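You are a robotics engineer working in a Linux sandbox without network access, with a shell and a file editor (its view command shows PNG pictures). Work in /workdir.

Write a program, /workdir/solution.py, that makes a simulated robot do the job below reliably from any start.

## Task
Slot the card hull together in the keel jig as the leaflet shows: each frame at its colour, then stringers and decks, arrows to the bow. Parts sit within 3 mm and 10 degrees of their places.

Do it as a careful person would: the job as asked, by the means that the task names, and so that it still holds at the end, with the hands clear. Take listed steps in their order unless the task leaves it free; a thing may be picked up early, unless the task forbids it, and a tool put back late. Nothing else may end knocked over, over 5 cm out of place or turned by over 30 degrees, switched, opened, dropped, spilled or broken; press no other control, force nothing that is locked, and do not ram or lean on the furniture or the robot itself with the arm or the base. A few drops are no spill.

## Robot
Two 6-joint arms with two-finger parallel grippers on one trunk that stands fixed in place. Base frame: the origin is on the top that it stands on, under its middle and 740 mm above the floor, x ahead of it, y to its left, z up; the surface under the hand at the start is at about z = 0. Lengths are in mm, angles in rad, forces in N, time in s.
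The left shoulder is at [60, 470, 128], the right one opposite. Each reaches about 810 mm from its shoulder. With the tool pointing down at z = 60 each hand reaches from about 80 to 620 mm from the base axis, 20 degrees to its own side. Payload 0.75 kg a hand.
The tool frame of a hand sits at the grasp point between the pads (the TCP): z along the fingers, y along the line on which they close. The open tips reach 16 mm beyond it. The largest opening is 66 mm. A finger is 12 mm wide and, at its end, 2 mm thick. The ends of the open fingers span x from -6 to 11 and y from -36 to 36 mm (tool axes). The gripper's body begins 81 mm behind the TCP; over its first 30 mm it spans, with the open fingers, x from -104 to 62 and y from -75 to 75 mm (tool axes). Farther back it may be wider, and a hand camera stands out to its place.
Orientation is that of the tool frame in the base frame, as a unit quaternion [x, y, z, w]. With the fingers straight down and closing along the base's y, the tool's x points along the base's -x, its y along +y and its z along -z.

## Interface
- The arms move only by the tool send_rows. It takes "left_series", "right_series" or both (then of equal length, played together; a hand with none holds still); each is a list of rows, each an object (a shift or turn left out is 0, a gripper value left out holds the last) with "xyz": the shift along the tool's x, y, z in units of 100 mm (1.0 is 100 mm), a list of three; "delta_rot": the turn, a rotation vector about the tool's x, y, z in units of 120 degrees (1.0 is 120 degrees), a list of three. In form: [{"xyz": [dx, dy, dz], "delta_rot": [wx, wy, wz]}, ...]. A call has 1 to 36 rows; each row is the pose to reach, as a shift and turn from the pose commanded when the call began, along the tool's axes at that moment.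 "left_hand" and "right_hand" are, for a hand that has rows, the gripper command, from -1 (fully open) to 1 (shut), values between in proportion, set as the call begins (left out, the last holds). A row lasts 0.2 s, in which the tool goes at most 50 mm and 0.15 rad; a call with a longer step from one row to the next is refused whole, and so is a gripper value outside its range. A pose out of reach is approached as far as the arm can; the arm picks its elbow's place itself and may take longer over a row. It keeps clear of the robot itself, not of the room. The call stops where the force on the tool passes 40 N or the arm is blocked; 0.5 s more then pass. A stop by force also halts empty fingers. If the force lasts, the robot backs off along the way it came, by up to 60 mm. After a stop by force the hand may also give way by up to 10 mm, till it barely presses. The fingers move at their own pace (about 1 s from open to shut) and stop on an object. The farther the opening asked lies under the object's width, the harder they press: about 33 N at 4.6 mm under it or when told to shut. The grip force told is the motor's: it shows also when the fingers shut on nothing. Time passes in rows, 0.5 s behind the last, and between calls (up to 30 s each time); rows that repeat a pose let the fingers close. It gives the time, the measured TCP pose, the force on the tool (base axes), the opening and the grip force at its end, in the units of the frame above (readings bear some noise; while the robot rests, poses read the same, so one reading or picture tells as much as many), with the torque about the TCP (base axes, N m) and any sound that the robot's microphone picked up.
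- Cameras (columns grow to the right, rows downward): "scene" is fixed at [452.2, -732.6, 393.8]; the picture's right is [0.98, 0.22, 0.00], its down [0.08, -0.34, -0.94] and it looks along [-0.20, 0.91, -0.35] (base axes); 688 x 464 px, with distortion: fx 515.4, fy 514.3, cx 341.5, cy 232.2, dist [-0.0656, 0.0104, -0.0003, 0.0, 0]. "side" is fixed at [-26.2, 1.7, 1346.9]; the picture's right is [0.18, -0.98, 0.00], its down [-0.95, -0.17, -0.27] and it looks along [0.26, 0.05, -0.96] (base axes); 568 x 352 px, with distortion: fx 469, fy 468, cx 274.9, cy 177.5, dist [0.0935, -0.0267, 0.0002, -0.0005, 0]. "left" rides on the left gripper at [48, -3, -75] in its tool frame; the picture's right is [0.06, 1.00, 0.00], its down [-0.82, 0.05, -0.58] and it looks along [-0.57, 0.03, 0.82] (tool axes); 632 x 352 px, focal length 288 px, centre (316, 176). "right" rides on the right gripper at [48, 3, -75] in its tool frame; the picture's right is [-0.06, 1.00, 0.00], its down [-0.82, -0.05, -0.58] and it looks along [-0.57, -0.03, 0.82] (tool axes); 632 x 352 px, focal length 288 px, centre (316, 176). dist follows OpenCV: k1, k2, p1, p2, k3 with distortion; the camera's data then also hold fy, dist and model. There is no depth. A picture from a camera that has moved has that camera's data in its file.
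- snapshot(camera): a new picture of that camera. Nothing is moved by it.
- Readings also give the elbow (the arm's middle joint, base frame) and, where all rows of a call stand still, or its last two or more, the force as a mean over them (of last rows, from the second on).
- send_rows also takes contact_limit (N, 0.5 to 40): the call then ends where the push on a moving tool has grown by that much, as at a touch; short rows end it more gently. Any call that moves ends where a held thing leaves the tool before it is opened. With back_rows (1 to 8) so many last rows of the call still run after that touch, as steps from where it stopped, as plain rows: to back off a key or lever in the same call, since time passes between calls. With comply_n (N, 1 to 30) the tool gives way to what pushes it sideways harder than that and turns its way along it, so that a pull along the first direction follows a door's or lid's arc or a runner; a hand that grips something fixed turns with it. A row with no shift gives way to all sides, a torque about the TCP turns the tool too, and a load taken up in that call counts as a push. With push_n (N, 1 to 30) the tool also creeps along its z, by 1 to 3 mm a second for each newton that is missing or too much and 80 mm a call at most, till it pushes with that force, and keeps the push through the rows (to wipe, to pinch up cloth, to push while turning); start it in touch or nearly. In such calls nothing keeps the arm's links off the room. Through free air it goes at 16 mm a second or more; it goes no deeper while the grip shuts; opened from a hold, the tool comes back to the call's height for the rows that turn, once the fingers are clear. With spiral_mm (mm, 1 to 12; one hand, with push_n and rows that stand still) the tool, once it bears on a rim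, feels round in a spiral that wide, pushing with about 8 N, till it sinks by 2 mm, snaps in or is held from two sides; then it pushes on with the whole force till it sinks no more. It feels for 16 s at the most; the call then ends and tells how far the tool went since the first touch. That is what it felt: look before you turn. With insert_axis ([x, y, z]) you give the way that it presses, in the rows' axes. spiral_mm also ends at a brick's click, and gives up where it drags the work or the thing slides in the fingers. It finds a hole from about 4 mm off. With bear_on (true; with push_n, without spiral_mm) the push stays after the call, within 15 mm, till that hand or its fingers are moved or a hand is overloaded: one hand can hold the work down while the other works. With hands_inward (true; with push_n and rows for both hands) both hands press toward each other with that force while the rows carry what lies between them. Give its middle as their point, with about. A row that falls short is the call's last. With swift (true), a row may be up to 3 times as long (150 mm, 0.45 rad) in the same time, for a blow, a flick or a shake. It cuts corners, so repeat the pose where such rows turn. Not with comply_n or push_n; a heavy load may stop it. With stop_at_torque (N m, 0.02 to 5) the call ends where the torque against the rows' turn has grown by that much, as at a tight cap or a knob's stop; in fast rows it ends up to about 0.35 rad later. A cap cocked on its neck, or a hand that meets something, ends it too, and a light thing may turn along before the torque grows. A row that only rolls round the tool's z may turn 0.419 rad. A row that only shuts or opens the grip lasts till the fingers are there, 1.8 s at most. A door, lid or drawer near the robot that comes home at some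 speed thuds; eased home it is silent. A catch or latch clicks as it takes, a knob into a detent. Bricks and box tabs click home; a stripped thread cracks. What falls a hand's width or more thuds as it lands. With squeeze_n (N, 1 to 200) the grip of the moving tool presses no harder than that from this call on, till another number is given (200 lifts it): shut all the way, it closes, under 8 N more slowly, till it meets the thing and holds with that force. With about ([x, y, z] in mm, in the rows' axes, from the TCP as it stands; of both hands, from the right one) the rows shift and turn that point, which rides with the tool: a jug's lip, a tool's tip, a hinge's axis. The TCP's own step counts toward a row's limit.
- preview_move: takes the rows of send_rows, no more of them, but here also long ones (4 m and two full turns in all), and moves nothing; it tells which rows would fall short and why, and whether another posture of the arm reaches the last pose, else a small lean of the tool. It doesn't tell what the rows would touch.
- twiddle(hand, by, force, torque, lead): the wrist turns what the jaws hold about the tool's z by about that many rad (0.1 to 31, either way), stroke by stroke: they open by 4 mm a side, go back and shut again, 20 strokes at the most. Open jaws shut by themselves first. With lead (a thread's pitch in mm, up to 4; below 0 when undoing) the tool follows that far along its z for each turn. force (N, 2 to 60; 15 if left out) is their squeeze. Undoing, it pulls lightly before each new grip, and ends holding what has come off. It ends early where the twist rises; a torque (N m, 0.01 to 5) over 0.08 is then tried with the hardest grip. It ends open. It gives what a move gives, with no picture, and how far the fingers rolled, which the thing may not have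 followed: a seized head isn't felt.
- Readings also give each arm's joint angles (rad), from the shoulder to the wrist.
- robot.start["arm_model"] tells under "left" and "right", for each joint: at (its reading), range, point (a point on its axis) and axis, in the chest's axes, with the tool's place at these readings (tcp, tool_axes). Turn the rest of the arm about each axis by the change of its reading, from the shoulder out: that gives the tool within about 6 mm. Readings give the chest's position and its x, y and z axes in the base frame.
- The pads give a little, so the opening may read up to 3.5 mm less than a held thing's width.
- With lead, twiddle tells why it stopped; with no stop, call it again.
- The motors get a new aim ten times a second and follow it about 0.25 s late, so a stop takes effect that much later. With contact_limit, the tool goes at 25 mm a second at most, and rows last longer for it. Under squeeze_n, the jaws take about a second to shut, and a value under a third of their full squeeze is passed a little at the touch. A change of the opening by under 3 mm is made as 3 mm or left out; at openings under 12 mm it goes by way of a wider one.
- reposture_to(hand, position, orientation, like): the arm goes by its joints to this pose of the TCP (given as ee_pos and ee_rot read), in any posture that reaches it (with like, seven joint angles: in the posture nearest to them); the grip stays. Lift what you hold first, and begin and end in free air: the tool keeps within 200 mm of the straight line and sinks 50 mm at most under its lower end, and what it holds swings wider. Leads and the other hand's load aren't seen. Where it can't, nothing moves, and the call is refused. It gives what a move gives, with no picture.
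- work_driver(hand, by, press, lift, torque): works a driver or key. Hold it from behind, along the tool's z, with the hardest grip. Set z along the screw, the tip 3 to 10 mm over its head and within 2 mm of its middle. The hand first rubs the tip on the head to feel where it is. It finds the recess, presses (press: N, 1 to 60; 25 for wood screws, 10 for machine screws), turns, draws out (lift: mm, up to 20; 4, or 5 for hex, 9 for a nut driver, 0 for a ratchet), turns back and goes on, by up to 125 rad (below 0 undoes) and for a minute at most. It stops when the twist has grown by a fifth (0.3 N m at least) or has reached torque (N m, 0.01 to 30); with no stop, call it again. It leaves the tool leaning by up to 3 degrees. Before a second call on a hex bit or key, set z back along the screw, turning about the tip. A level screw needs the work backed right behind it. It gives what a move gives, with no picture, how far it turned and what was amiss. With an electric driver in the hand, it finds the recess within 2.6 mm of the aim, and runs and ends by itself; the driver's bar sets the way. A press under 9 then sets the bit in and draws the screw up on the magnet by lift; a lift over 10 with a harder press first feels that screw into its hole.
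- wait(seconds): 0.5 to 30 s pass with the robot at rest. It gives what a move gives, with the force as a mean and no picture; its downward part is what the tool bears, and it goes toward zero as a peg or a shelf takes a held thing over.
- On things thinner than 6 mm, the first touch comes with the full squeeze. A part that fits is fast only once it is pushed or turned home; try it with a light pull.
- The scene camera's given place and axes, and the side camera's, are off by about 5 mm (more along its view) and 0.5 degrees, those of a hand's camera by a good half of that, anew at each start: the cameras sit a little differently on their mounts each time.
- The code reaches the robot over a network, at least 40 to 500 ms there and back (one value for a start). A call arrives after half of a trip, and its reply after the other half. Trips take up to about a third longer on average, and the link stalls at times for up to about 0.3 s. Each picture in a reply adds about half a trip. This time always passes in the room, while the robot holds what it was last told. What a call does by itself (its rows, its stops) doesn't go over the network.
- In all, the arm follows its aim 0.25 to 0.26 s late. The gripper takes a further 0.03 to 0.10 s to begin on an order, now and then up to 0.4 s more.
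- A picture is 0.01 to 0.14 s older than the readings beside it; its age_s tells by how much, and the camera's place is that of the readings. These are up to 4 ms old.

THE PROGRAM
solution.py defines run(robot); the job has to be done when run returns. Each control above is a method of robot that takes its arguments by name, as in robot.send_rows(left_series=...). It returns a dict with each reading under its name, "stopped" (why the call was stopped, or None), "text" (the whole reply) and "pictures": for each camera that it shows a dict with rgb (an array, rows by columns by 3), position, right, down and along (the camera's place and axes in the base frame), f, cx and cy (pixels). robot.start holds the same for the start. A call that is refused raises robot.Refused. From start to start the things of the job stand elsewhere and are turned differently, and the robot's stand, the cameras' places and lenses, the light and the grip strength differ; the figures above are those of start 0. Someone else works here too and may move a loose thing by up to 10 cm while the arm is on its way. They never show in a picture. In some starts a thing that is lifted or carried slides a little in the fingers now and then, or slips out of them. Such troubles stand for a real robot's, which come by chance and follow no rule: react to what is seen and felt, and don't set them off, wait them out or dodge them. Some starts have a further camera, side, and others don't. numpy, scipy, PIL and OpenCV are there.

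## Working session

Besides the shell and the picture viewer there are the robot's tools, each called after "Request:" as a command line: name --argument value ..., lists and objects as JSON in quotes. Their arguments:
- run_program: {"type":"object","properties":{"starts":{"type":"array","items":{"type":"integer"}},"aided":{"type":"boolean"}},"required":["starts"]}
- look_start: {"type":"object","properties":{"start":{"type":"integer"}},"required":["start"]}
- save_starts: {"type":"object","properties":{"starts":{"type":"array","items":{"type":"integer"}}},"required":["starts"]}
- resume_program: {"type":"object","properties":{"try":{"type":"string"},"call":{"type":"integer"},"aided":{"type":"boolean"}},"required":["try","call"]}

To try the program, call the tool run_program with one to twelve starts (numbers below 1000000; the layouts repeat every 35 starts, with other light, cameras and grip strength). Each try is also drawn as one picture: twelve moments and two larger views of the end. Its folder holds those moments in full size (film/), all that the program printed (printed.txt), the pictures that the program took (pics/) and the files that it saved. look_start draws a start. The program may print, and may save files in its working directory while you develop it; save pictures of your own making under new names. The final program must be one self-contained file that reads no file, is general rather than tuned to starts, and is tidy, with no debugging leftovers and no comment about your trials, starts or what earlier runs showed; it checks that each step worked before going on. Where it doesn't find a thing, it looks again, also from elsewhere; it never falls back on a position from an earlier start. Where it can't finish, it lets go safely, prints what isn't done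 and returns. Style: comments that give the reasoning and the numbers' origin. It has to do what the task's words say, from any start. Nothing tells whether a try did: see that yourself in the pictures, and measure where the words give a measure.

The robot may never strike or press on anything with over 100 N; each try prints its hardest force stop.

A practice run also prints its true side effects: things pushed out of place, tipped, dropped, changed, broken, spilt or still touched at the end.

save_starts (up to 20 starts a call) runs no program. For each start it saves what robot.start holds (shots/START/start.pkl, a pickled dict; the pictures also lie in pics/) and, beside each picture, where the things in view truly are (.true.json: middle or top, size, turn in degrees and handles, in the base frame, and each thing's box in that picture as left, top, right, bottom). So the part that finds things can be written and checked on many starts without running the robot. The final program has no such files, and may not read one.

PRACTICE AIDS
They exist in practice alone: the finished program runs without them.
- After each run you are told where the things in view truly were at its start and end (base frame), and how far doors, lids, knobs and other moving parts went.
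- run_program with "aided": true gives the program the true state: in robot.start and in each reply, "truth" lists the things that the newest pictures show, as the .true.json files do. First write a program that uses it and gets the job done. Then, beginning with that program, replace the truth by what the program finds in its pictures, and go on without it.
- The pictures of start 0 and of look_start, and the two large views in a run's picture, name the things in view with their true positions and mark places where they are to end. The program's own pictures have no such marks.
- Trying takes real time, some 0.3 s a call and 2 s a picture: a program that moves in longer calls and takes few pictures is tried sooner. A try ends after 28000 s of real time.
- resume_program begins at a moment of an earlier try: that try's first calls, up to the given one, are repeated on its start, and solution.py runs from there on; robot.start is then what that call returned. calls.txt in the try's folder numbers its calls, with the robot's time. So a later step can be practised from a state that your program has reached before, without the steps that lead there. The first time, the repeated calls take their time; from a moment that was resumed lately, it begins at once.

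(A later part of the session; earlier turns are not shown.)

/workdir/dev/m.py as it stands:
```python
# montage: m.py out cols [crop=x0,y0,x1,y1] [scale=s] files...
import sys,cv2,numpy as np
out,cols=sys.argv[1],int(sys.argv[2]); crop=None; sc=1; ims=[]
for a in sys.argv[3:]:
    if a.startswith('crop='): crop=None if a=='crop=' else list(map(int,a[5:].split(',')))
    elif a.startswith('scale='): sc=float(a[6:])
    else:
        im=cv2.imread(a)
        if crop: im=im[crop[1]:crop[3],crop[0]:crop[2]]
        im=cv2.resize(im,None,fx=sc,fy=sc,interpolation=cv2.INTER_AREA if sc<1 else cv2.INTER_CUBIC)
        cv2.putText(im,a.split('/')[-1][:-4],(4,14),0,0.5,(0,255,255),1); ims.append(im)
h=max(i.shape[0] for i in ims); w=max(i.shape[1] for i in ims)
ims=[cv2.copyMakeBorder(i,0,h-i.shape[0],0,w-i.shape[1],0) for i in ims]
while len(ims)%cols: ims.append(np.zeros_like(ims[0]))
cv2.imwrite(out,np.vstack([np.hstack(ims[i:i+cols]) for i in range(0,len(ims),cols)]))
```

Request:
run_program --starts '[4,6,8,10,14,15,16,18,19,20,21,22]'

```text
start 4: the program ran to its end; ended at 841 s after 603 calls; force stops 0; side effects: none; picture: runs/015_start4/film.png
truly, at the start (base frame, mm): keel middle [523.0, 25.0, 36.0], turned -90.0 degrees; red frame middle [385.0, -20.0, 31.0], turned -90.0 degrees; orange frame middle [385.0, 140.0, 31.0], turned -90.0 degrees; yellow frame middle [385.0, -100.0, 31.0], turned -90.0 degrees; green frame middle [385.0, 60.0, 31.0], turned -90.0 degrees; teal frame middle [385.0, 180.0, 31.0], turned -90.0 degrees; blue frame middle [385.0, -140.0, 31.0], turned -90.0 degrees; purple frame middle [385.0, 100.0, 31.0], turned -90.0 degrees; pink frame middle [385.0, -60.0, 31.0], turned -90.0 degrees; black frame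 middle [385.0, 20.0, 31.0], turned -90.0 degrees; stringer middle [459.0, 20.0, 14.0], turned -90.0 degrees; stringer middle [491.0, 20.0, 14.0], turned -90.0 degrees; bow deck middle [448.0, -270.0, 10.0], turned -53.0 degrees; fore deck middle [412.0, 283.0, 10.0], turned -25.0 degrees; middle deck middle [80.0, -116.0, 10.0], turned 60.0 degrees; stern deck middle [205.0, 283.0, 10.0], turned 50.0 degrees
truly, at the end (base frame, mm): keel middle [267.0, 25.0, 44.0], turned -90.0 degrees; red frame middle [267.0, 170.0, 41.0], turned -90.0 degrees; orange frame middle [267.0, 128.0, 41.0], turned -90.0 degrees; yellow frame middle [267.0, 86.0, 41.0], turned -90.0 degrees; green frame middle [267.0, 44.0, 41.0], turned -90.0 degrees; teal frame middle [267.0, 2.0, 41.0], turned -91.0 degrees; blue frame middle [267.0, -40.0, 41.0], turned -90.0 degrees; purple frame middle [267.0, -82.0, 41.0], turned -90.0 degrees; pink frame middle [267.0, -124.0, 41.0], turned -90.0 degrees; black frame middle [267.0, -166.0, 41.0], turned -89.0 degrees; stringer middle [289.0, -20.0, 58.0], turned -90.0 degrees; stringer middle [246.0, -20.0, 58.0], turned -90.0 degrees; bow deck middle [267.0, 180.0, 76.0], turned -90.0 degrees; fore deck middle [267.0, 64.0, 76.0], turned -90.0 degrees; middle deck middle [267.0, -40.0, 76.0], turned -90.0 degrees; stern deck middle [267.0, -134.0, 76.0], turned -90.0 degrees
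A step failed: the bow deck is not where it was.
The hull is built.
real 1364 cpu 84 sim 840.5

start 6: the program ran to its end; ended at 919 s after 583 calls; force stops 0; side effects: none; picture: runs/015_start6/film.png
truly, at the start (base frame, mm): keel middle [473.0, 25.0, 36.0], turned -90.0 degrees; red frame middle [335.0, -20.0, 31.0], turned -90.0 degrees; orange frame middle [335.0, 140.0, 31.0], turned -90.0 degrees; yellow frame middle [335.0, -100.0, 31.0], turned -90.0 degrees; green frame middle [335.0, 60.0, 31.0], turned -90.0 degrees; teal frame middle [335.0, 180.0, 31.0], turned -90.0 degrees; blue frame middle [335.0, -140.0, 31.0], turned -90.0 degrees; purple frame middle [335.0, 100.0, 31.0], turned -90.0 degrees; pink frame middle [335.0, -60.0, 31.0], turned -90.0 degrees; black frame middle [335.0, 20.0, 31.0], turned -90.0 degrees; stringer middle [409.0, 20.0, 14.0], turned -90.0 degrees; stringer middle [441.0, 20.0, 14.0], turned -90.0 degrees; bow deck middle [327.0, -238.0, 10.0], turned -56.0 degrees; fore deck middle [361.0, 383.0, 10.0], turned 96.0 degrees; middle deck middle [135.0, -231.0, 10.0], turned 111.0 degrees; stern deck middle [193.0, 359.0, 10.0], turned 145.0 degrees
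truly, at the end (base frame, mm): keel middle [217.0, 25.0, 44.0], turned -90.0 degrees; red frame middle [217.0, 169.0, 41.0], turned -90.0 degrees; orange frame middle [217.0, 127.0, 41.0], turned -90.0 degrees; yellow frame middle [217.0, 86.0, 41.0], turned -90.0 degrees; green frame middle [217.0, 44.0, 41.0], turned -90.0 degrees; teal frame middle [217.0, 2.0, 41.0], turned -90.0 degrees; blue frame middle [217.0, -40.0, 41.0], turned -90.0 degrees; purple frame middle [217.0, -82.0, 41.0], turned -89.0 degrees; pink frame middle [217.0, -124.0, 41.0], turned -89.0 degrees; black frame middle [217.0, -166.0, 41.0], turned -90.0 degrees; stringer middle [239.0, -19.0, 58.0], turned -90.0 degrees; stringer middle [195.0, -21.0, 58.0], turned -90.0 degrees; bow deck middle [217.0, 180.0, 76.0], turned -90.0 degrees; fore deck middle [217.0, 64.0, 76.0], turned -90.0 degrees; middle deck middle [217.0, -41.0, 76.0], turned -90.0 degrees; stern deck middle [193.0, 359.0, 10.0], turned 145.0 degrees
A step failed: the stern deck is not where it was.
A step failed: the stern deck is not where it was.
A step failed: the stern deck is not where it was.
A step failed: the stern deck is not where it was.
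A step failed: the stern deck is not where it was.
A step failed: the stern deck is not where it was.
A step failed: the stern deck is not where it was.
A step failed: the stern deck is not where it was.
A step failed: the stern deck is not where it was.
A step failed: the stern deck is not where it was.
A step failed: the stern deck cannot be put in its place.
Not in place: stern deck.
real 1417 cpu 102 sim 919.4

start 8: the program ran to its end; ended at 1234 s after 649 calls; force stops 0; side effects: none; picture: runs/015_start8/film.png
truly, at the start (base frame, mm): keel middle [523.0, 25.0, 36.0], turned -90.0 degrees; red frame middle [385.0, -20.0, 31.0], turned -90.0 degrees; orange frame middle [385.0, 140.0, 31.0], turned -90.0 degrees; yellow frame middle [385.0, -100.0, 31.0], turned -90.0 degrees; green frame middle [385.0, 60.0, 31.0], turned -90.0 degrees; teal frame middle [385.0, 180.0, 31.0], turned -90.0 degrees; blue frame middle [385.0, -140.0, 31.0], turned -90.0 degrees; purple frame middle [385.0, 100.0, 31.0], turned -90.0 degrees; pink frame middle [385.0, -60.0, 31.0], turned -90.0 degrees; black frame middle [385.0, 20.0, 31.0], turned -90.0 degrees; stringer middle [459.0, 20.0, 14.0], turned -90.0 degrees; stringer middle [491.0, 20.0, 14.0], turned -90.0 degrees; bow deck middle [379.0, -231.0, 10.0], turned -100.0 degrees; fore deck middle [380.0, 399.0, 10.0], turned 47.0 degrees; middle deck middle [114.0, -262.0, 10.0], turned 72.0 degrees; stern deck middle [123.0, 239.0, 10.0], turned 126.0 degrees
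truly, at the end (base frame, mm): keel middle [267.0, 26.0, 44.0], turned -90.0 degrees; red frame middle [267.0, 171.0, 41.0], turned -90.0 degrees; orange frame middle [267.0, 129.0, 41.0], turned -92.0 degrees; yellow frame middle [267.0, 87.0, 41.0], turned -90.0 degrees; green frame middle [267.0, 44.0, 41.0], turned -90.0 degrees; teal frame middle [267.0, 2.0, 41.0], turned -90.0 degrees; blue frame middle [267.0, -39.0, 41.0], turned -90.0 degrees; purple frame middle [267.0, -81.0, 41.0], turned -90.0 degrees; pink frame middle [267.0, -123.0, 41.0], turned -90.0 degrees; black frame middle [267.0, -165.0, 41.0], turned -90.0 degrees; stringer middle [289.0, -19.0, 58.0], turned -90.0 degrees; stringer middle [245.0, -18.0, 58.0], turned -90.0 degrees; bow deck middle [267.0, 182.0, 76.0], turned -90.0 degrees; fore deck middle [267.0, 66.0, 76.0], turned -90.0 degrees; middle deck middle [267.0, -39.0, 76.0], turned -90.0 degrees; stern deck middle [268.0, -133.0, 76.0], turned -90.0 degrees
The hull is built.
real 1684 cpu 82 sim 1233.4

start 10: the program ran to its end; ended at 942 s after 622 calls; force stops 0; side effects: none; picture: runs/015_start10/film.png
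truly, at the start (base frame, mm): keel middle [473.0, 25.0, 36.0], turned -90.0 degrees; red frame middle [335.0, -20.0, 31.0], turned -90.0 degrees; orange frame middle [335.0, 140.0, 31.0], turned -90.0 degrees; yellow frame middle [335.0, -100.0, 31.0], turned -90.0 degrees; green frame middle [335.0, 60.0, 31.0], turned -90.0 degrees; teal frame middle [335.0, 180.0, 31.0], turned -90.0 degrees; blue frame middle [335.0, -140.0, 31.0], turned -90.0 degrees; purple frame middle [335.0, 100.0, 31.0], turned -90.0 degrees; pink frame middle [335.0, -60.0, 31.0], turned -90.0 degrees; black frame middle [335.0, 20.0, 31.0], turned -90.0 degrees; stringer middle [409.0, 20.0, 14.0], turned -90.0 degrees; stringer middle [441.0, 20.0, 14.0], turned -90.0 degrees; bow deck middle [295.0, -239.0, 10.0], turned -173.0 degrees; fore deck middle [352.0, 346.0, 10.0], turned -52.0 degrees; middle deck middle [98.0, -274.0, 10.0], turned 138.0 degrees; stern deck middle [86.0, 300.0, 10.0], turned -25.0 degrees
truly, at the end (base frame, mm): keel middle [217.0, 24.0, 44.0], turned -90.0 degrees; red frame middle [217.0, 169.0, 41.0], turned -90.0 degrees; orange frame middle [217.0, 127.0, 41.0], turned -90.0 degrees; yellow frame middle [217.0, 85.0, 41.0], turned -88.0 degrees; green frame middle [217.0, 43.0, 41.0], turned -89.0 degrees; teal frame middle [217.0, 1.0, 41.0], turned -89.0 degrees; blue frame middle [217.0, -41.0, 41.0], turned -89.0 degrees; purple frame middle [217.0, -83.0, 41.0], turned -90.0 degrees; pink frame middle [217.0, -125.0, 41.0], turned -90.0 degrees; black frame middle [217.0, -166.0, 41.0], turned -90.0 degrees; stringer middle [239.0, -19.0, 58.0], turned -90.0 degrees; stringer middle [195.0, -19.0, 58.0], turned -90.0 degrees; bow deck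 middle [217.0, 180.0, 76.0], turned -90.0 degrees; fore deck middle [217.0, 65.0, 76.0], turned -90.0 degrees; middle deck middle [217.0, -41.0, 76.0], turned -90.0 degrees; stern deck middle [217.0, -135.0, 76.0], turned -90.0 degrees
The hull is built.
real 1419 cpu 85 sim 942.3

start 14: the program ran to its end; ended at 1279 s after 644 calls; force stops 0; side effects: none; picture: runs/015_start14/film.png
truly, at the start (base frame, mm): keel middle [473.0, 25.0, 36.0], turned -90.0 degrees; red frame middle [335.0, -20.0, 31.0], turned -90.0 degrees; orange frame middle [335.0, 140.0, 31.0], turned -90.0 degrees; yellow frame middle [335.0, -100.0, 31.0], turned -90.0 degrees; green frame middle [335.0, 60.0, 31.0], turned -90.0 degrees; teal frame middle [335.0, 180.0, 31.0], turned -90.0 degrees; blue frame middle [335.0, -140.0, 31.0], turned -90.0 degrees; purple frame middle [335.0, 100.0, 31.0], turned -90.0 degrees; pink frame middle [335.0, -60.0, 31.0], turned -90.0 degrees; black frame middle [335.0, 20.0, 31.0], turned -90.0 degrees; stringer middle [409.0, 20.0, 14.0], turned -90.0 degrees; stringer middle [441.0, 20.0, 14.0], turned -90.0 degrees; bow deck middle [347.0, -299.0, 10.0], turned 59.0 degrees; fore deck middle [465.0, 348.0, 10.0], turned -23.0 degrees; middle deck middle [87.0, -269.0, 10.0], turned 120.0 degrees; stern deck middle [110.0, 294.0, 10.0], turned 114.0 degrees
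truly, at the end (base frame, mm): keel middle [217.0, 25.0, 44.0], turned -90.0 degrees; red frame middle [217.0, 171.0, 41.0], turned -90.0 degrees; orange frame middle [217.0, 129.0, 41.0], turned -90.0 degrees; yellow frame middle [217.0, 86.0, 41.0], turned -90.0 degrees; green frame middle [217.0, 44.0, 41.0], turned -90.0 degrees; teal frame middle [217.0, 2.0, 41.0], turned -90.0 degrees; blue frame middle [217.0, -40.0, 41.0], turned -90.0 degrees; purple frame middle [217.0, -82.0, 41.0], turned -90.0 degrees; pink frame middle [217.0, -124.0, 41.0], turned -90.0 degrees; black frame middle [217.0, -165.0, 41.0], turned -90.0 degrees; stringer middle [239.0, -18.0, 58.0], turned -90.0 degrees; stringer middle [195.0, -19.0, 58.0], turned -90.0 degrees; bow deck middle [217.0, 182.0, 76.0], turned -90.0 degrees; fore deck middle [217.0, 66.0, 76.0], turned -90.0 degrees; middle deck middle [217.0, -40.0, 76.0], turned -90.0 degrees; stern deck middle [110.0, 294.0, 10.0], turned 114.0 degrees
A step failed: the stern deck is not where it was.
A step failed: the stern deck is not where it was.
A step failed: the stern deck is not where it was.
A step failed: the stern deck is not where it was.
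A step failed: the stern deck is not where it was.
A step failed: the stern deck is not where it was.
A step failed: the stern deck is not where it was.
A step failed: the stern deck is not where it was.
A step failed: the stern deck is not where it was.
A step failed: the stern deck is not where it was.
A step failed: the stern deck cannot be put in its place.
Not in place: stern deck.
real 1733 cpu 107 sim 1278.8

start 15: the program ran to its end; ended at 967 s after 654 calls; force stops 0; side effects: none; picture: runs/015_start15/film.png
truly, at the start (base frame, mm): keel middle [523.0, 75.0, 36.0], turned -90.0 degrees; red frame middle [385.0, 30.0, 31.0], turned -90.0 degrees; orange frame middle [385.0, 190.0, 31.0], turned -90.0 degrees; yellow frame middle [385.0, -50.0, 31.0], turned -90.0 degrees; green frame middle [385.0, 110.0, 31.0], turned -90.0 degrees; teal frame middle [385.0, 230.0, 31.0], turned -90.0 degrees; blue frame middle [385.0, -90.0, 31.0], turned -90.0 degrees; purple frame middle [385.0, 150.0, 31.0], turned -90.0 degrees; pink frame middle [385.0, -10.0, 31.0], turned -90.0 degrees; black frame middle [385.0, 70.0, 31.0], turned -90.0 degrees; stringer middle [459.0, 70.0, 14.0], turned -90.0 degrees; stringer middle [491.0, 70.0, 14.0], turned -90.0 degrees; bow deck middle [469.0, -247.0, 10.0], turned -128.0 degrees; fore deck middle [378.0, 386.0, 10.0], turned 30.0 degrees; middle deck middle [289.0, -251.0, 10.0], turned 67.0 degrees; stern deck middle [139.0, 255.0, 10.0], turned -167.0 degrees
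truly, at the end (base frame, mm): keel middle [267.0, 75.0, 44.0], turned -90.0 degrees; red frame middle [267.0, 220.0, 41.0], turned -90.0 degrees; orange frame middle [267.0, 178.0, 41.0], turned -90.0 degrees; yellow frame middle [267.0, 136.0, 41.0], turned -89.0 degrees; green frame middle [267.0, 94.0, 41.0], turned -89.0 degrees; teal frame middle [267.0, 52.0, 41.0], turned -89.0 degrees; blue frame middle [267.0, 10.0, 41.0], turned -90.0 degrees; purple frame middle [267.0, -32.0, 41.0], turned -90.0 degrees; pink frame middle [267.0, -74.0, 41.0], turned -90.0 degrees; black frame middle [267.0, -116.0, 41.0], turned -90.0 degrees; stringer middle [289.0, 31.0, 58.0], turned -90.0 degrees; stringer middle [245.0, 32.0, 58.0], turned -90.0 degrees; bow deck middle [267.0, 231.0, 76.0], turned -90.0 degrees; fore deck middle [267.0, 116.0, 76.0], turned -90.0 degrees; middle deck middle [267.0, 10.0, 76.0], turned -90.0 degrees; stern deck middle [267.0, -84.0, 76.0], turned -90.0 degrees
The hull is built.
real 1518 cpu 84 sim 966.7

start 16: the program ran to its end; ended at 860 s after 615 calls; force stops 0; side effects: none; picture: runs/015_start16/film.png
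truly, at the start (base frame, mm): keel middle [473.0, 25.0, 36.0], turned -90.0 degrees; red frame middle [335.0, -20.0, 31.0], turned -90.0 degrees; orange frame middle [335.0, 140.0, 31.0], turned -90.0 degrees; yellow frame middle [335.0, -100.0, 31.0], turned -90.0 degrees; green frame middle [335.0, 60.0, 31.0], turned -90.0 degrees; teal frame middle [335.0, 180.0, 31.0], turned -90.0 degrees; blue frame middle [335.0, -140.0, 31.0], turned -90.0 degrees; purple frame middle [335.0, 100.0, 31.0], turned -90.0 degrees; pink frame middle [335.0, -60.0, 31.0], turned -90.0 degrees; black frame middle [335.0, 20.0, 31.0], turned -90.0 degrees; stringer middle [409.0, 20.0, 14.0], turned -90.0 degrees; stringer middle [441.0, 20.0, 14.0], turned -90.0 degrees; bow deck middle [351.0, -228.0, 10.0], turned 67.0 degrees; fore deck middle [382.0, 304.0, 10.0], turned -56.0 degrees; middle deck middle [145.0, -245.0, 10.0], turned 89.0 degrees; stern deck middle [89.0, 240.0, 10.0], turned 52.0 degrees
truly, at the end (base frame, mm): keel middle [217.0, 25.0, 44.0], turned -90.0 degrees; red frame middle [217.0, 170.0, 41.0], turned -90.0 degrees; orange frame middle [217.0, 128.0, 41.0], turned -90.0 degrees; yellow frame middle [217.0, 86.0, 41.0], turned -90.0 degrees; green frame middle [217.0, 44.0, 41.0], turned -89.0 degrees; teal frame middle [217.0, 2.0, 41.0], turned -89.0 degrees; blue frame middle [217.0, -40.0, 41.0], turned -88.0 degrees; purple frame middle [217.0, -82.0, 41.0], turned -88.0 degrees; pink frame middle [217.0, -124.0, 41.0], turned -88.0 degrees; black frame middle [217.0, -166.0, 41.0], turned -90.0 degrees; stringer middle [239.0, -19.0, 58.0], turned -90.0 degrees; stringer middle [195.0, -18.0, 58.0], turned -90.0 degrees; bow deck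 middle [217.0, 181.0, 76.0], turned -90.0 degrees; fore deck middle [217.0, 65.0, 76.0], turned -90.0 degrees; middle deck middle [217.0, -39.0, 76.0], turned -90.0 degrees; stern deck middle [217.0, -134.0, 76.0], turned -90.0 degrees
A step failed: the middle deck is not where it was.
The hull is built.
real 1362 cpu 79 sim 860.0

start 18: the program ran to its end; ended at 978 s after 588 calls; force stops 0; side effects: none; picture: runs/015_start18/film.png
truly, at the start (base frame, mm): keel middle [473.0, 25.0, 36.0], turned -90.0 degrees; red frame middle [335.0, -20.0, 31.0], turned -90.0 degrees; orange frame middle [335.0, 140.0, 31.0], turned -90.0 degrees; yellow frame middle [335.0, -100.0, 31.0], turned -90.0 degrees; green frame middle [335.0, 60.0, 31.0], turned -90.0 degrees; teal frame middle [335.0, 180.0, 31.0], turned -90.0 degrees; blue frame middle [335.0, -140.0, 31.0], turned -90.0 degrees; purple frame middle [335.0, 100.0, 31.0], turned -90.0 degrees; pink frame middle [335.0, -60.0, 31.0], turned -90.0 degrees; black frame middle [335.0, 20.0, 31.0], turned -90.0 degrees; stringer middle [409.0, 12.0, 14.0], turned -90.0 degrees; stringer middle [441.0, 20.0, 14.0], turned -90.0 degrees; bow deck middle [370.0, -261.0, 10.0], turned 144.0 degrees; fore deck middle [395.0, 329.0, 10.0], turned -58.0 degrees; middle deck middle [119.0, -274.0, 10.0], turned -27.0 degrees; stern deck middle [165.0, 328.0, 10.0], turned -5.0 degrees
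truly, at the end (base frame, mm): keel middle [217.0, 25.0, 44.0], turned -90.0 degrees; red frame middle [217.0, 170.0, 41.0], turned -90.0 degrees; orange frame middle [217.0, 128.0, 41.0], turned -90.0 degrees; yellow frame middle [217.0, 86.0, 41.0], turned -89.0 degrees; green frame middle [217.0, 44.0, 41.0], turned -90.0 degrees; teal frame middle [217.0, 2.0, 41.0], turned -89.0 degrees; blue frame middle [217.0, -40.0, 41.0], turned -90.0 degrees; purple frame middle [217.0, -82.0, 41.0], turned -90.0 degrees; pink frame middle [217.0, -123.0, 41.0], turned -90.0 degrees; black frame middle [217.0, -166.0, 41.0], turned -94.0 degrees; stringer middle [239.0, -22.0, 58.0], turned -90.0 degrees; stringer middle [195.0, -19.0, 58.0], turned -90.0 degrees; bow deck middle [217.0, 182.0, 76.0], turned -90.0 degrees; fore deck middle [217.0, 66.0, 76.0], turned -90.0 degrees; middle deck middle [217.0, -40.0, 76.0], turned -90.0 degrees; stern deck middle [112.0, 326.0, 10.0], turned -4.0 degrees
A step failed: the stern deck is not where it was.
A step failed: no arm reaches the stern deck and its place.
A step failed: no arm reaches the stern deck and its place.
A step failed: no arm reaches the stern deck and its place.
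A step failed: no arm reaches the stern deck and its place.
A step failed: no arm reaches the stern deck and its place.
A step failed: no arm reaches the stern deck and its place.
A step failed: no arm reaches the stern deck and its place.
A step failed: no arm reaches the stern deck and its place.
A step failed: no arm reaches the stern deck and its place.
A step failed: the stern deck cannot be put in its place.
Not in place: stern deck.
real 1450 cpu 88 sim 977.8

start 19: the program ran to its end; ended at 925 s after 617 calls; force stops 0; side effects: none; picture: runs/015_start19/film.png
truly, at the start (base frame, mm): keel middle [523.0, 25.0, 36.0], turned -90.0 degrees; red frame middle [385.0, -20.0, 31.0], turned -90.0 degrees; orange frame middle [385.0, 140.0, 31.0], turned -90.0 degrees; yellow frame middle [385.0, -100.0, 31.0], turned -90.0 degrees; green frame middle [385.0, 60.0, 31.0], turned -90.0 degrees; teal frame middle [385.0, 180.0, 31.0], turned -90.0 degrees; blue frame middle [385.0, -140.0, 31.0], turned -90.0 degrees; purple frame middle [385.0, 100.0, 31.0], turned -90.0 degrees; pink frame middle [385.0, -60.0, 31.0], turned -90.0 degrees; black frame middle [385.0, 20.0, 31.0], turned -90.0 degrees; stringer middle [459.0, 20.0, 14.0], turned -90.0 degrees; stringer middle [491.0, 20.0, 14.0], turned -90.0 degrees; bow deck middle [439.0, -219.0, 10.0], turned -70.0 degrees; fore deck middle [458.0, 331.0, 10.0], turned 96.0 degrees; middle deck middle [109.0, -260.0, 10.0], turned -88.0 degrees; stern deck middle [248.0, 319.0, 10.0], turned -138.0 degrees
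truly, at the end (base frame, mm): keel middle [267.0, 26.0, 44.0], turned -90.0 degrees; red frame middle [267.0, 170.0, 41.0], turned -90.0 degrees; orange frame middle [267.0, 128.0, 41.0], turned -89.0 degrees; yellow frame middle [267.0, 87.0, 41.0], turned -88.0 degrees; green frame middle [267.0, 44.0, 41.0], turned -87.0 degrees; teal frame middle [267.0, 2.0, 41.0], turned -87.0 degrees; blue frame middle [267.0, -39.0, 41.0], turned -88.0 degrees; purple frame middle [267.0, -81.0, 41.0], turned -89.0 degrees; pink frame middle [267.0, -123.0, 41.0], turned -90.0 degrees; black frame middle [267.0, -165.0, 41.0], turned -90.0 degrees; stringer middle [289.0, -18.0, 58.0], turned -90.0 degrees; stringer middle [245.0, -19.0, 58.0], turned -90.0 degrees; bow deck middle [267.0, 181.0, 76.0], turned -90.0 degrees; fore deck middle [267.0, 65.0, 76.0], turned -90.0 degrees; middle deck middle [267.0, -39.0, 76.0], turned -90.0 degrees; stern deck middle [267.0, -133.0, 76.0], turned -90.0 degrees
The hull is built.
real 1397 cpu 76 sim 924.5

start 20: the program ran to its end; ended at 818 s after 585 calls; force stops 0; side effects: none; picture: runs/015_start20/film.png
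truly, at the start (base frame, mm): keel middle [473.0, 25.0, 36.0], turned -90.0 degrees; red frame middle [335.0, -20.0, 31.0], turned -90.0 degrees; orange frame middle [335.0, 140.0, 31.0], turned -90.0 degrees; yellow frame middle [335.0, -100.0, 31.0], turned -90.0 degrees; green frame middle [335.0, 60.0, 31.0], turned -90.0 degrees; teal frame middle [335.0, 180.0, 31.0], turned -90.0 degrees; blue frame middle [335.0, -140.0, 31.0], turned -90.0 degrees; purple frame middle [335.0, 100.0, 31.0], turned -90.0 degrees; pink frame middle [335.0, -60.0, 31.0], turned -90.0 degrees; black frame middle [335.0, 20.0, 31.0], turned -90.0 degrees; stringer middle [409.0, 20.0, 14.0], turned -90.0 degrees; stringer middle [441.0, 20.0, 14.0], turned -90.0 degrees; bow deck middle [243.0, -325.0, 10.0], turned -32.0 degrees; fore deck middle [389.0, 333.0, 10.0], turned 72.0 degrees; middle deck middle [78.0, -223.0, 10.0], turned 0.0 degrees; stern deck middle [101.0, 281.0, 10.0], turned 165.0 degrees
truly, at the end (base frame, mm): keel middle [217.0, 26.0, 44.0], turned -90.0 degrees; red frame middle [217.0, 171.0, 41.0], turned -90.0 degrees; orange frame middle [217.0, 129.0, 41.0], turned -89.0 degrees; yellow frame middle [217.0, 87.0, 41.0], turned -90.0 degrees; green frame middle [217.0, 45.0, 41.0], turned -90.0 degrees; teal frame middle [217.0, 3.0, 41.0], turned -90.0 degrees; blue frame middle [217.0, -39.0, 41.0], turned -90.0 degrees; purple frame middle [217.0, -81.0, 41.0], turned -90.0 degrees; pink frame middle [217.0, -123.0, 41.0], turned -90.0 degrees; black frame middle [217.0, -165.0, 41.0], turned -90.0 degrees; stringer middle [239.0, -17.0, 58.0], turned -90.0 degrees; stringer middle [195.0, -18.0, 58.0], turned -90.0 degrees; bow deck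 middle [217.0, 181.0, 76.0], turned -90.0 degrees; fore deck middle [217.0, 66.0, 76.0], turned -90.0 degrees; middle deck middle [217.0, -39.0, 76.0], turned -90.0 degrees; stern deck middle [218.0, -133.0, 76.0], turned -90.0 degrees
The hull is built.
real 1259 cpu 75 sim 818.0

start 21: the program ran to its end; ended at 1112 s after 613 calls; force stops 0; side effects: none; picture: runs/015_start21/film.png
truly, at the start (base frame, mm): keel middle [523.0, 25.0, 36.0], turned -90.0 degrees; red frame middle [385.0, -20.0, 31.0], turned -90.0 degrees; orange frame middle [385.0, 140.0, 31.0], turned -90.0 degrees; yellow frame middle [385.0, -100.0, 31.0], turned -90.0 degrees; green frame middle [385.0, 60.0, 31.0], turned -90.0 degrees; teal frame middle [385.0, 180.0, 31.0], turned -90.0 degrees; blue frame middle [385.0, -140.0, 31.0], turned -90.0 degrees; purple frame middle [385.0, 100.0, 31.0], turned -90.0 degrees; pink frame middle [385.0, -60.0, 31.0], turned -90.0 degrees; black frame middle [385.0, 20.0, 31.0], turned -90.0 degrees; stringer middle [459.0, 20.0, 14.0], turned -90.0 degrees; stringer middle [491.0, 20.0, 14.0], turned -90.0 degrees; bow deck middle [352.0, -294.0, 10.0], turned -106.0 degrees; fore deck middle [379.0, 403.0, 10.0], turned 160.0 degrees; middle deck middle [59.0, -151.0, 10.0], turned 52.0 degrees; stern deck middle [110.0, 291.0, 10.0], turned -91.0 degrees
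truly, at the end (base frame, mm): keel middle [267.0, 26.0, 44.0], turned -90.0 degrees; red frame middle [267.0, 171.0, 41.0], turned -90.0 degrees; orange frame middle [267.0, 129.0, 41.0], turned -90.0 degrees; yellow frame middle [267.0, 87.0, 41.0], turned -88.0 degrees; green frame middle [267.0, 45.0, 41.0], turned -88.0 degrees; teal frame middle [267.0, 3.0, 41.0], turned -88.0 degrees; blue frame middle [267.0, -39.0, 41.0], turned -89.0 degrees; purple frame middle [267.0, -81.0, 41.0], turned -90.0 degrees; pink frame middle [267.0, -123.0, 41.0], turned -89.0 degrees; black frame middle [267.0, -165.0, 41.0], turned -90.0 degrees; stringer middle [289.0, -17.0, 58.0], turned -90.0 degrees; stringer middle [245.0, -19.0, 58.0], turned -90.0 degrees; bow deck middle [267.0, 182.0, 76.0], turned -90.0 degrees; fore deck middle [267.0, 66.0, 76.0], turned -90.0 degrees; middle deck middle [267.0, -39.0, 76.0], turned -90.0 degrees; stern deck middle [267.0, -133.0, 76.0], turned -90.0 degrees
Not in place: near stringer.
real 1591 cpu 83 sim 1112.1

start 22: the program ran to its end; ended at 1014 s after 612 calls; force stops 0; side effects: none; picture: runs/015_start22/film.png
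truly, at the start (base frame, mm): keel middle [523.0, 75.0, 36.0], turned -90.0 degrees; red frame middle [385.0, 30.0, 31.0], turned -90.0 degrees; orange frame middle [385.0, 190.0, 31.0], turned -90.0 degrees; yellow frame middle [385.0, -50.0, 31.0], turned -90.0 degrees; green frame middle [385.0, 110.0, 31.0], turned -90.0 degrees; teal frame middle [385.0, 230.0, 31.0], turned -90.0 degrees; blue frame middle [385.0, -90.0, 31.0], turned -90.0 degrees; purple frame middle [385.0, 150.0, 31.0], turned -90.0 degrees; pink frame middle [385.0, -10.0, 31.0], turned -90.0 degrees; black frame middle [385.0, 70.0, 31.0], turned -90.0 degrees; stringer middle [459.0, 70.0, 14.0], turned -90.0 degrees; stringer middle [491.0, 70.0, 14.0], turned -90.0 degrees; bow deck middle [427.0, -163.0, 10.0], turned -22.0 degrees; fore deck middle [387.0, 351.0, 10.0], turned 27.0 degrees; middle deck middle [104.0, -167.0, 10.0], turned 152.0 degrees; stern deck middle [207.0, 486.0, 10.0], turned 149.0 degrees
truly, at the end (base frame, mm): keel middle [268.0, 74.0, 44.0], turned -90.0 degrees; red frame middle [268.0, 220.0, 41.0], turned -90.0 degrees; orange frame middle [268.0, 178.0, 41.0], turned -90.0 degrees; yellow frame middle [268.0, 135.0, 41.0], turned -90.0 degrees; green frame middle [268.0, 93.0, 41.0], turned -90.0 degrees; teal frame middle [268.0, 51.0, 41.0], turned -90.0 degrees; blue frame middle [268.0, 9.0, 41.0], turned -90.0 degrees; purple frame middle [268.0, -33.0, 41.0], turned -90.0 degrees; pink frame middle [268.0, -75.0, 41.0], turned -90.0 degrees; black frame middle [268.0, -116.0, 41.0], turned -90.0 degrees; stringer middle [291.0, 31.0, 57.0], turned -90.0 degrees; stringer middle [247.0, 31.0, 59.0], turned -90.0 degrees; bow deck middle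 [269.0, 230.0, 76.0], turned -90.0 degrees; fore deck middle [270.0, 115.0, 76.0], turned -90.0 degrees; middle deck middle [270.0, 9.0, 76.0], turned -90.0 degrees; stern deck middle [301.0, 65.0, 79.0], turned 179.0 degrees
A step failed: the middle deck is not where it was.
A step failed: the left arm stopped: stopped in row 24 (left hand): the held thing left the tool; the commanded pose is now the measured one.
A step failed: no arm reaches the stern deck and its place.
A step failed: no arm reaches the stern deck and its place.
A step failed: no arm reaches the stern deck and its place.
A step failed: no arm reaches the stern deck and its place.
A step failed: no arm reaches the stern deck and its place.
A step failed: no arm reaches the stern deck and its place.
A step failed: no arm reaches the stern deck and its place.
A step failed: no arm reaches the stern deck and its place.
A step failed: no arm reaches the stern deck and its place.
A step failed: the stern deck cannot be put in its place.
Not in place: stern deck.
real 1417 cpu 98 sim 1014.2
```

```bash
cd /workdir && awk '/FIT_IN.*stern deck/,0' runs/015_start6/log.txt | cut -c1-200 | head -24; echo ======; awk '/FIT_IN.*stern deck/,0' runs/015_start22/log.txt | cut -c1-220 | head -50
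```

```text
FIT_IN [c526] stern deck
LOCATE [c526] stern deck
   776.7 c527 l 14 to [ 40.2 394.3 249.6] miss [-1.2  0.1 -0.5 -0.4  0.1  0.1] open 66.0 grip 0.1 F [-14.   3. -11.]
      see 217l 0.72/468 0.1s (1.8 0.2)
      spot stern deck 0.24 [207.4 110.    0. ] 99
      see 217l 0.71/467 0.1s (0.1 0.0) | stern  by [ 0.  0.  0.  0.  0. -0.] at [207.4 110.    0. ] 99.5
      see 217l 0.71/468 0.1s (0.1 0.0) | stern 0.37/8 by [-2.8 12.3  0.  -0.   0.  -4.3] at [199.4 111.5   0. ] -84.8
      see 217l 0.72/469 0.1s (0.1 0.0) | stern 0.38/6 by [ 2.8 -0.2 -0.   0.   0.   3. ] at [193.1 118.   -0. ] -167.5
      see 217l 0.72/469 0.1s (0.1 0.0) | stern 0.53/6 by [-2.5  1.4 -0.  -0.  -0.  -0.2] at [196.4  99.5  -0. ] 9.3
      see 217l 0.72/469 0.1s (0.1 0.0) | stern 0.42/5 by [-0.8 -3.1 -0.   0.  -0.   1.5] at [204.2 110.3  -0. ] -79.0
      SEEK FAILED stern deck
   780.4 c529 l  9 to [-64.1 364.7 264. ] miss [-0.   0.1  0.6 -0.  -0.   0.1] open 66.0 grip 0.2 F [12. -4.  6.]
      see 218l 0.72/427 0.1s (1.5 0.1)
      spot stern deck 0.56 [-141.6  338.4    0. ] -126
      see 218l 0.73/409 0.1s (0.1 0.0) | stern 0.81/96 by [-0.6  0.   0.  -0.  -0.   1. ] at [-141.3  338.9    0. ] -125.4
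      see 218l 0.72/413 0.1s (0.1 0.0) | stern 0.37/97 by [ 1.  -0.2  0.  -0.   0.   1. ] at [-124.8  327.2    0. ] 54.6
      see 218l 0.73/407 0.1s (0.2 0.0) | stern 0.40/92 by [ 0.3  2.7 -0.  -0.  -0.   5.9] at [-137.7  326.4   -0. ] -30.6
      see 218l 0.72/408 0.1s (0.1 0.0) | stern 0.32/85 by [ 0.1  0.8 -0.  -0.1  0.  -3.5] at [-128.2  339.9   -0. ] 140.0
      see 218l 0.73/410 0.1s (0.2 0.0) | stern 0.28/96 by [-3.7 -0.2 -0.   0.  -0.   1.7] at [-143.7  335.3   -0. ] 55.2
      ->  at [-141.3  338.9    0. ] -125.4
      arrow [[0.65, -0.03]]
INSPECT [c530] stern deck
   783.5 c531 l  6 to [-71.9 403.3 144.8] miss [ 0.   0.2  1.4  0.1  0.  -0.3] open 66.0 grip 0.1 F [ 1. -1.  8.]
      see 219l 0.75/146 0.1s (1.0 0.1)
======
FIT_IN [c526] stern deck
LOCATE [c526] stern deck
INSPECT [c526] stern deck
   853.5 c528 l 40 to [-110.1  344.8  150.7] miss [-0.1 -0.4 -1.5 -0.1  0.3 -0.4] open 66.0 grip 0.1 F [12. -6.  2.]
      see 218l 0.81/62 0.0s (0.8 0.2)
      spot stern deck 0.70 [-177.7  416.1    0. ] -123
      see 218l 0.86/58 0.1s (0.8 0.1) | stern 0.78/122 by [ 0.3 -0.2  0.  -0.   0.   1.1] at [-178.   415.9    0. ] -121.5
      see 218l 0.80/55 0.1s (0.4 0.0) | stern 0.37/111 by [0.2 0.3 0.  0.  0.  1.1] at [-161.   405.6    0. ] 58.4
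      see 218l 0.86/53 0.1s (0.1 0.0) | stern 0.34/119 by [0.3 0.9 0.  0.  0.  6.3] at [-174.   402.8    0. ] -26.4
      see 218l 0.86/58 0.1s (2.5 0.1) | stern 0.39/129 by [-0.1  1.4 -0.1 -0.   0.  -3.6] at [-164.6  417.9   -0.1] 143.8
      see 218l 0.81/62 0.1s (0.4 0.1) | stern 0.31/106 by [ 1.8  0.1 -0.   0.  -0.   1.1] at [-176.9  417.6   -0. ] 58.5
      ->  at [-178.   415.9    0. ] -121.5
      arrow [[0.79, -0.02]]
   857.6 c530 r 11 to [-114.3 -277.3  212.3] miss [-1.4 -1.4  0.4 -0.1 -0.3  0.1] open 66.0 grip 0.0 F [ 9. 10.  2.]
PICK [c530] left stern deck  grasp [ 0.  10.   8.5] z [-0.0, -0.34, -0.94]
   865.5 c531 l 31 to [-162.2  406.3  113.7] miss [-0.   0.4 -0.9  0.   0.2  0.4] open 66.0 grip 0.0 F [12. -1.  1.]
      see 219l 0.86/48 0.0s (0.8 0.1) | stern 0.74/153 by [ 0.1 -0.1  0.   0.   0.   0.1] at [-178.2  415.9    0.1] -121.5
      arrow [[0.62, 0.0]]
   868.5 c533 l  7 to [-162.4  406.2   47.3] miss [ 0.8 -0.5 -0.1  0.1 -0.   0.3] open 42.0 grip 0.1 F [1. 1. 8.]
      see 220l 0.86/34 0.0s (0.1 0.1) | stern 0.80/140 by [ 0.1  0.   0.  -0.   0.1 -0. ] at [-178.2  415.8    0.1] -121.5
      arrow [[0.84, -0.01]]
   870.7 c535 l  5 to [-162.4  406.1   22.3] miss [-0.   0.3 -1.   0.1  0.1  0.1] open 42.0 grip 0.0 F [-0.  0.  8.]
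      see 221l 0.86/28 0.0s (0.2 0.0)
   873.1 c537 l  6 to [-162.8  406.3   20.8] miss [ 0.7 -0.3  0.2 -0.1 -0.1 -0.2] open 23.2 grip 12.2 F [-4. -0.  2.]
   875.1 c538 l  5 to [-162.   405.9   45.9] miss [ 1.3 -0.4 -1.3 -0.1  0.1 -0.1] open 23.2 grip 12.1 F [  1.  -0. -12.]
   877.3 c539 l  7 to [-160.7  405.6  123.7] miss [ 0.8  0.  -1.1 -0.3 -0.1 -0.2] open 23.4 grip 11.8 F [  2.  -0. -11.]
   !! send_rows stopped in row 24 (left hand): the held thing left the tool; the commanded pose is now the measured one
TROUBLE the left arm stopped: stopped in row 24 (left hand): the held thing left the tool; the commanded pose is now the measured one
   883.5 c540 l 26 to [-118.3 -135.6  120.7] miss [-2.  27.1  0.3 -0.  -0.1 -5.5] open 0.0 grip 0.1 F [  6. -12.   3.]
RECOVER [c540] stern deck
   886.5 c542 l  6 to [-120.3 -108.5  121. ] miss [-0.7  1.1  0.1  0.3  0.1 -0.1] open 36.0 grip 0.0 F [  5. -11.  -3.]
FIT_IN [c542] stern deck
LOCATE [c542] stern deck
INSPECT [c542] stern deck
   892.3 c543 l 23 to [-123.   229.8  215.4] miss [-2.   0.5  0.5  0.1 -0.1  0.1] open 66.0 grip 0.0 F [ 9. -9.  5.]
   894.2 c544 r  6 to [-118.  -166.6  238.5] miss [ 1.4 -0.5 -4.4 -0.2  0.2 -0.1] open 66.0 grip 0.1 F [ -7. -14.  -8.]
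      see 222r 0.67/751 0.1s (1.4 0.2)
      spot stern deck 0.29 [-15.1  35.7   0. ] -27
      see 222r 0.68/735 0.1s (0.4 0.1) | stern 0.44/17 by [-2.  -3.4 -0.  -0.  -0.   0.7] at [-18.5  33.6  -0. ] -26.5
      see 222r 0.68/732 0.1s (0.4 0.1) | stern 0.22/14 by [-0.  -1.   0.  -0.   0.   0.6] at [-5.6 54.3  0. ] 153.4
      see 222r 0.68/731 0.1s (0.4 0.1) | stern 0.33/20 by [-11.2  -7.9  -0.1   0.    0.    1.1] at [ 0.2 26.4 -0.1] 63.9
      see 222r 0.68/732 0.1s (0.4 0.1) | stern 0.36/17 by [ 1.1 -3.2 -0.   0.  -0.   4.3] at [-22.8  49.6  -0. ] -112.9
      see 222r 0.68/728 0.1s (0.4 0.1) | stern 0.39/14 by [-2.2  0.8  0.  -0.   0.   2.5] at [-13.6  34.    0. ] 155.4
      SEEK FAILED stern deck
   897.7 c546 r  7 to [-118.  -278.8  331.6] miss [ 0.2 -0.3 -1.9 -0.4  0.3  0. ] open 66.0 grip 0.1 F [ 8. 10.  7.]
      see 223r 0.68/554 0.1s (1.5 0.2)
      spot stern deck 0.07 [-213.4 -196.3    0. ] 5
   900.6 c548 r  7 to [-118.  -166.6  238.5] miss [ 0.7 -0.4 -3.8 -0.3  0.4 -0.4] open 66.0 grip 0.1 F [ -8. -15.  -9.]
      see 224r 0.69/770 0.1s (0.8 0.1)
      spot stern deck 0.35 [-11.8  39.3   0. ] -12
```

```bash
cd /workdir && awk '/FIT_IN.*far stringer/,/FIT_IN.*bow deck/' runs/015_start18/log.txt | cut -c1-230 | grep -v "^  *[0-9.]* c[0-9]* [lr]" | head -50; grep "END.*stringer" runs/015_start18/log.txt runs/015_start21/log.txt;  awk '/REVIEW/,/FIT_IN.*bow deck/' runs/015_start21/log.txt | cut -c1-230 | grep -v "^  *[0-9.]* c[0-9]* [lr]" | head -4
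```

```text
FIT_IN [c318] far stringer
PICK [c319] left far stringer  grasp [0. 0. 8.] z [0.0, -0.17, -0.98]
      see 129l 0.75/655 0.1s (0.8 0.1) | far 0.80/87 by [ 0.1  0.3  0.  -0.  -0.   0.1] at [74.1  3.7  5.9] 0.3
      see 130l 0.75/457 0.1s (0.3 0.1) | far 0.78/130 by [ 0.1  0.1  0.   0.  -0.1 -0. ] at [74.2  3.8  5.9] 0.2
      see 131l 0.73/413 0.1s (0.4 0.0)
      see 132r 133l 0.74/425 0.76/502 0.4s (0.9 0.1) (0.3 0.1) | hull [ 0.   0.7 -0.2 -0.1] | far 0.74/109 0.66/124 by [ 0.  -2.1  0.3 -0.1 -0.4  0.5] off [ 1.5 -2.4 38.9 -0.2 -0.3  0.3]
SET_IN [c335] left far stringer
      see 134r 135l 0.73/406 0.75/548 0.3s (0.2 0.0) (0.2 0.0) | hull [ 0.   0.7 -0.2 -0.1] | far 0.73/104 0.70/108 by [ 0.1 -1.   0.  -0.  -0.3  0.1] off [ 0.3 -0.9 19.3  0.1  0.1 -0.1]
      see 136r 137l 0.72/420 0.75/532 0.4s (0.1 0.0) (0.2 0.1) | hull [-0.2  0.7 -0.2  2.2] | far 0.72/91 0.66/124 by [ 0.1 -1.2  0.1 -3.  -0.3  0. ] off [ 1.3 -3.2  5.  -3.8 -2.9  0.1]
      see 138r 139l 0.73/397 0.74/553 0.3s (0.1 0.0) (0.3 0.1) | hull [-0.2  0.6 -0.2 -0.2] | far 0.74/104 0.69/123 by [-0.2 -0.1  0.2 -0.2  0.5 -0.4] off [ 2.2 -1.2 19.6 -0.2  3.3 -0.5]
      see 140r 141l 0.72/417 0.75/556 0.3s (0.2 0.0) (0.4 0.0) | hull [-0.2  0.5 -0.2  2.2] | far 0.75/92 0.73/125 by [-0.1 -0.1 -1.7 -2.7  0.6 -0.2] off [ 1.5 -1.6  4.8 -3.6 -2.4  0.1]
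      see 142r 143l 0.73/395 0.73/559 0.4s (0.1 0.0) (0.5 0.1) | hull [-0.1  0.4 -0.2 -0.2] | far 0.76/97 0.67/113 by [-0.  -2.2  0.1 -0.5  0.1  0.1] off [ 2.2 -3.  19.8 -0.4  2.6 -0.1]
      see 144r 145l 0.72/444 0.72/559 0.3s (0.1 0.0) (0.2 0.1) | hull [-0.1  0.1 -0.1  0.9] | far 0.74/68 0.73/117 by [-0.  -1.2 -0.  -0.7  0.1 -0.2] off [ 0.1  0.2 -0.7 -0.5 -1.1 -0.4]
LET_GO [c358] left far stringer keel
      see 146r 147l 0.72/509 0.75/559 0.3s (0.1 0.0) (0.4 0.1) | hull [-0.1  0.1 -0.1  1.9] | far 0.74/78 0.72/141 by [ 0.3 -0.  -0.2  0.5  0.8  0.3] off [ 0.4  0.2 -0.9 -0.1 -0.4 -0.1]
FIT_IN [c363] near stringer
PICK [c363] left near stringer  grasp [ 0. 42.  8.] z [0.0, -0.17, -0.98]
      see 148l 0.75/605 0.1s (0.8 0.1) | near 0.82/98 by [-0.1  0.   0.   0.   0.   0.1] at [106.1  -0.    5.8] 0.1
      see 149l 0.73/429 0.1s (0.2 0.0) | near 0.80/156 by [ 0.1  0.   0.   0.1 -0.1 -0.1] at [106.2   0.    5.8] -0.1
      see 150l 0.71/303 0.1s (0.1 0.1)
      see 151r 152l 0.72/323 0.75/508 0.3s (0.6 0.0) (0.1 0.2) | hull [-0.2  0.1 -0.1  2.1] | near 0.77/111 0.64/136 by [ 0.5 -1.6  0.1 -0.1 -0.3  0.6] off [ 2.2 -2.6 38.8 -0.4 -0.5  0.6]
SET_IN [c376] left near stringer
      see 153r 154l 0.71/442 0.76/420 0.3s (0.1 0.1) (0.3 0.0) | hull [-0.3  0.1 -0.1  2.2] | near 0.79/113 0.68/133 by [ 0.1  1.1  0.4  0.  -0.3  0.1] off [ 0.3  0.5 21.5 -0.  -0.1  0. ]
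      see 155r 156l 0.72/441 0.76/306 0.3s (0.1 0.0) (0.3 0.0) | hull [-0.2  0.  -0.1  1.3] | near 0.80/99 0.73/126 by [ 0.1  0.   0.1 -0.  -0.2  0.1] off [ 0.2 -0.8 -0.2 -0.3  0.8  0.1]
LET_GO [c383] left near stringer keel
      see 157r 158l 0.71/442 0.75/532 0.3s (0.1 0.0) (0.4 0.1) | hull [-0.2 -0.  -0.1  0. ] | near 0.79/99 0.81/109 by [-0.1  0.2 -0.1  0.3 -0.5  0. ] off [ 0.1 -0.6 -0.3  0.   0.3  0.1]
REVIEW [c388] 
      see 159l 160r 0.74/546 0.70/486 0.4s (1.4 0.3) (0.3 0.1) | hull [-0.2 -0.1 -0.2 -0.1] | far 0.77/48 0.76/73 by [-0.2 -0.2  0.3  0.2 -0.9  0.1] off [ 0.2 -0.2 -0.3  0.  -1.4 -0. ]
      see 159l 160r 0.74/549 0.70/481 0.3s (0.1 0.0) (0.0 0.0) | hull [-0.2 -0.1 -0.2 -0.1] | near 0.77/54 0.83/79 by [ 0.1 -0.   0.   0.  -0.2  0. ] off [ 0.2 -0.3 -0.2  0.  -0.1  0.1]
FIT_IN [c392] bow deck
runs/015_start18/log.txt:END far stringer [236.8 -14.8  57.7] off [ 0.4 -0.4 -0.3 -0.3 -0.3  0.2]
runs/015_start18/log.txt:END near stringer [192.4 -15.4  57.8] off [-0.4 -0.5 -0.2 -0.1  2.3  0. ]
runs/015_start21/log.txt:END far stringer [289.9 -17.3  57.3] off [ 0.1  0.8 -0.3  0.3  0.1 -0.2]
runs/015_start21/log.txt:END near stringer [245.  -19.4  57. ] off [-1.4 -0.9 -0.7  0.4  4.9 -0.5]
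REVIEW [c372] 
      see 151l 152r 0.73/542 0.71/546 0.3s (0.4 0.1) (0.2 0.0) | hull [-0.1  0.3 -0.1  0.1] | far 0.82/51 0.80/68 by [ 0.   0.2  0.2 -0.1 -1.1 -0.1] off [ 0.6  0.2 -0.4 -0.1 -2.2 -0. ]
      see 151l 152r 0.72/545 0.71/543 0.3s (0.0 0.0) (0.0 0.0) | hull [-0.1  0.3 -0.1  0. ] | near 0.79/55 0.80/82 by [ 0.3 -0.1 -0.3 -0.1  0.5 -0.1] off [ 0.1 -1.  -0.4 -0.1  1.7 -0.2]
FIT_IN [c376] bow deck
```

```bash
cd /workdir && python3 dev/m.py v/a.png 2 scale=.75 runs/015_start18/ov/134_right.jpg runs/015_start18/ov/146_right.jpg runs/015_start18/ov/159_left.jpg runs/015_start18/ov/160_right.jpg
```

```text
(no output)
```

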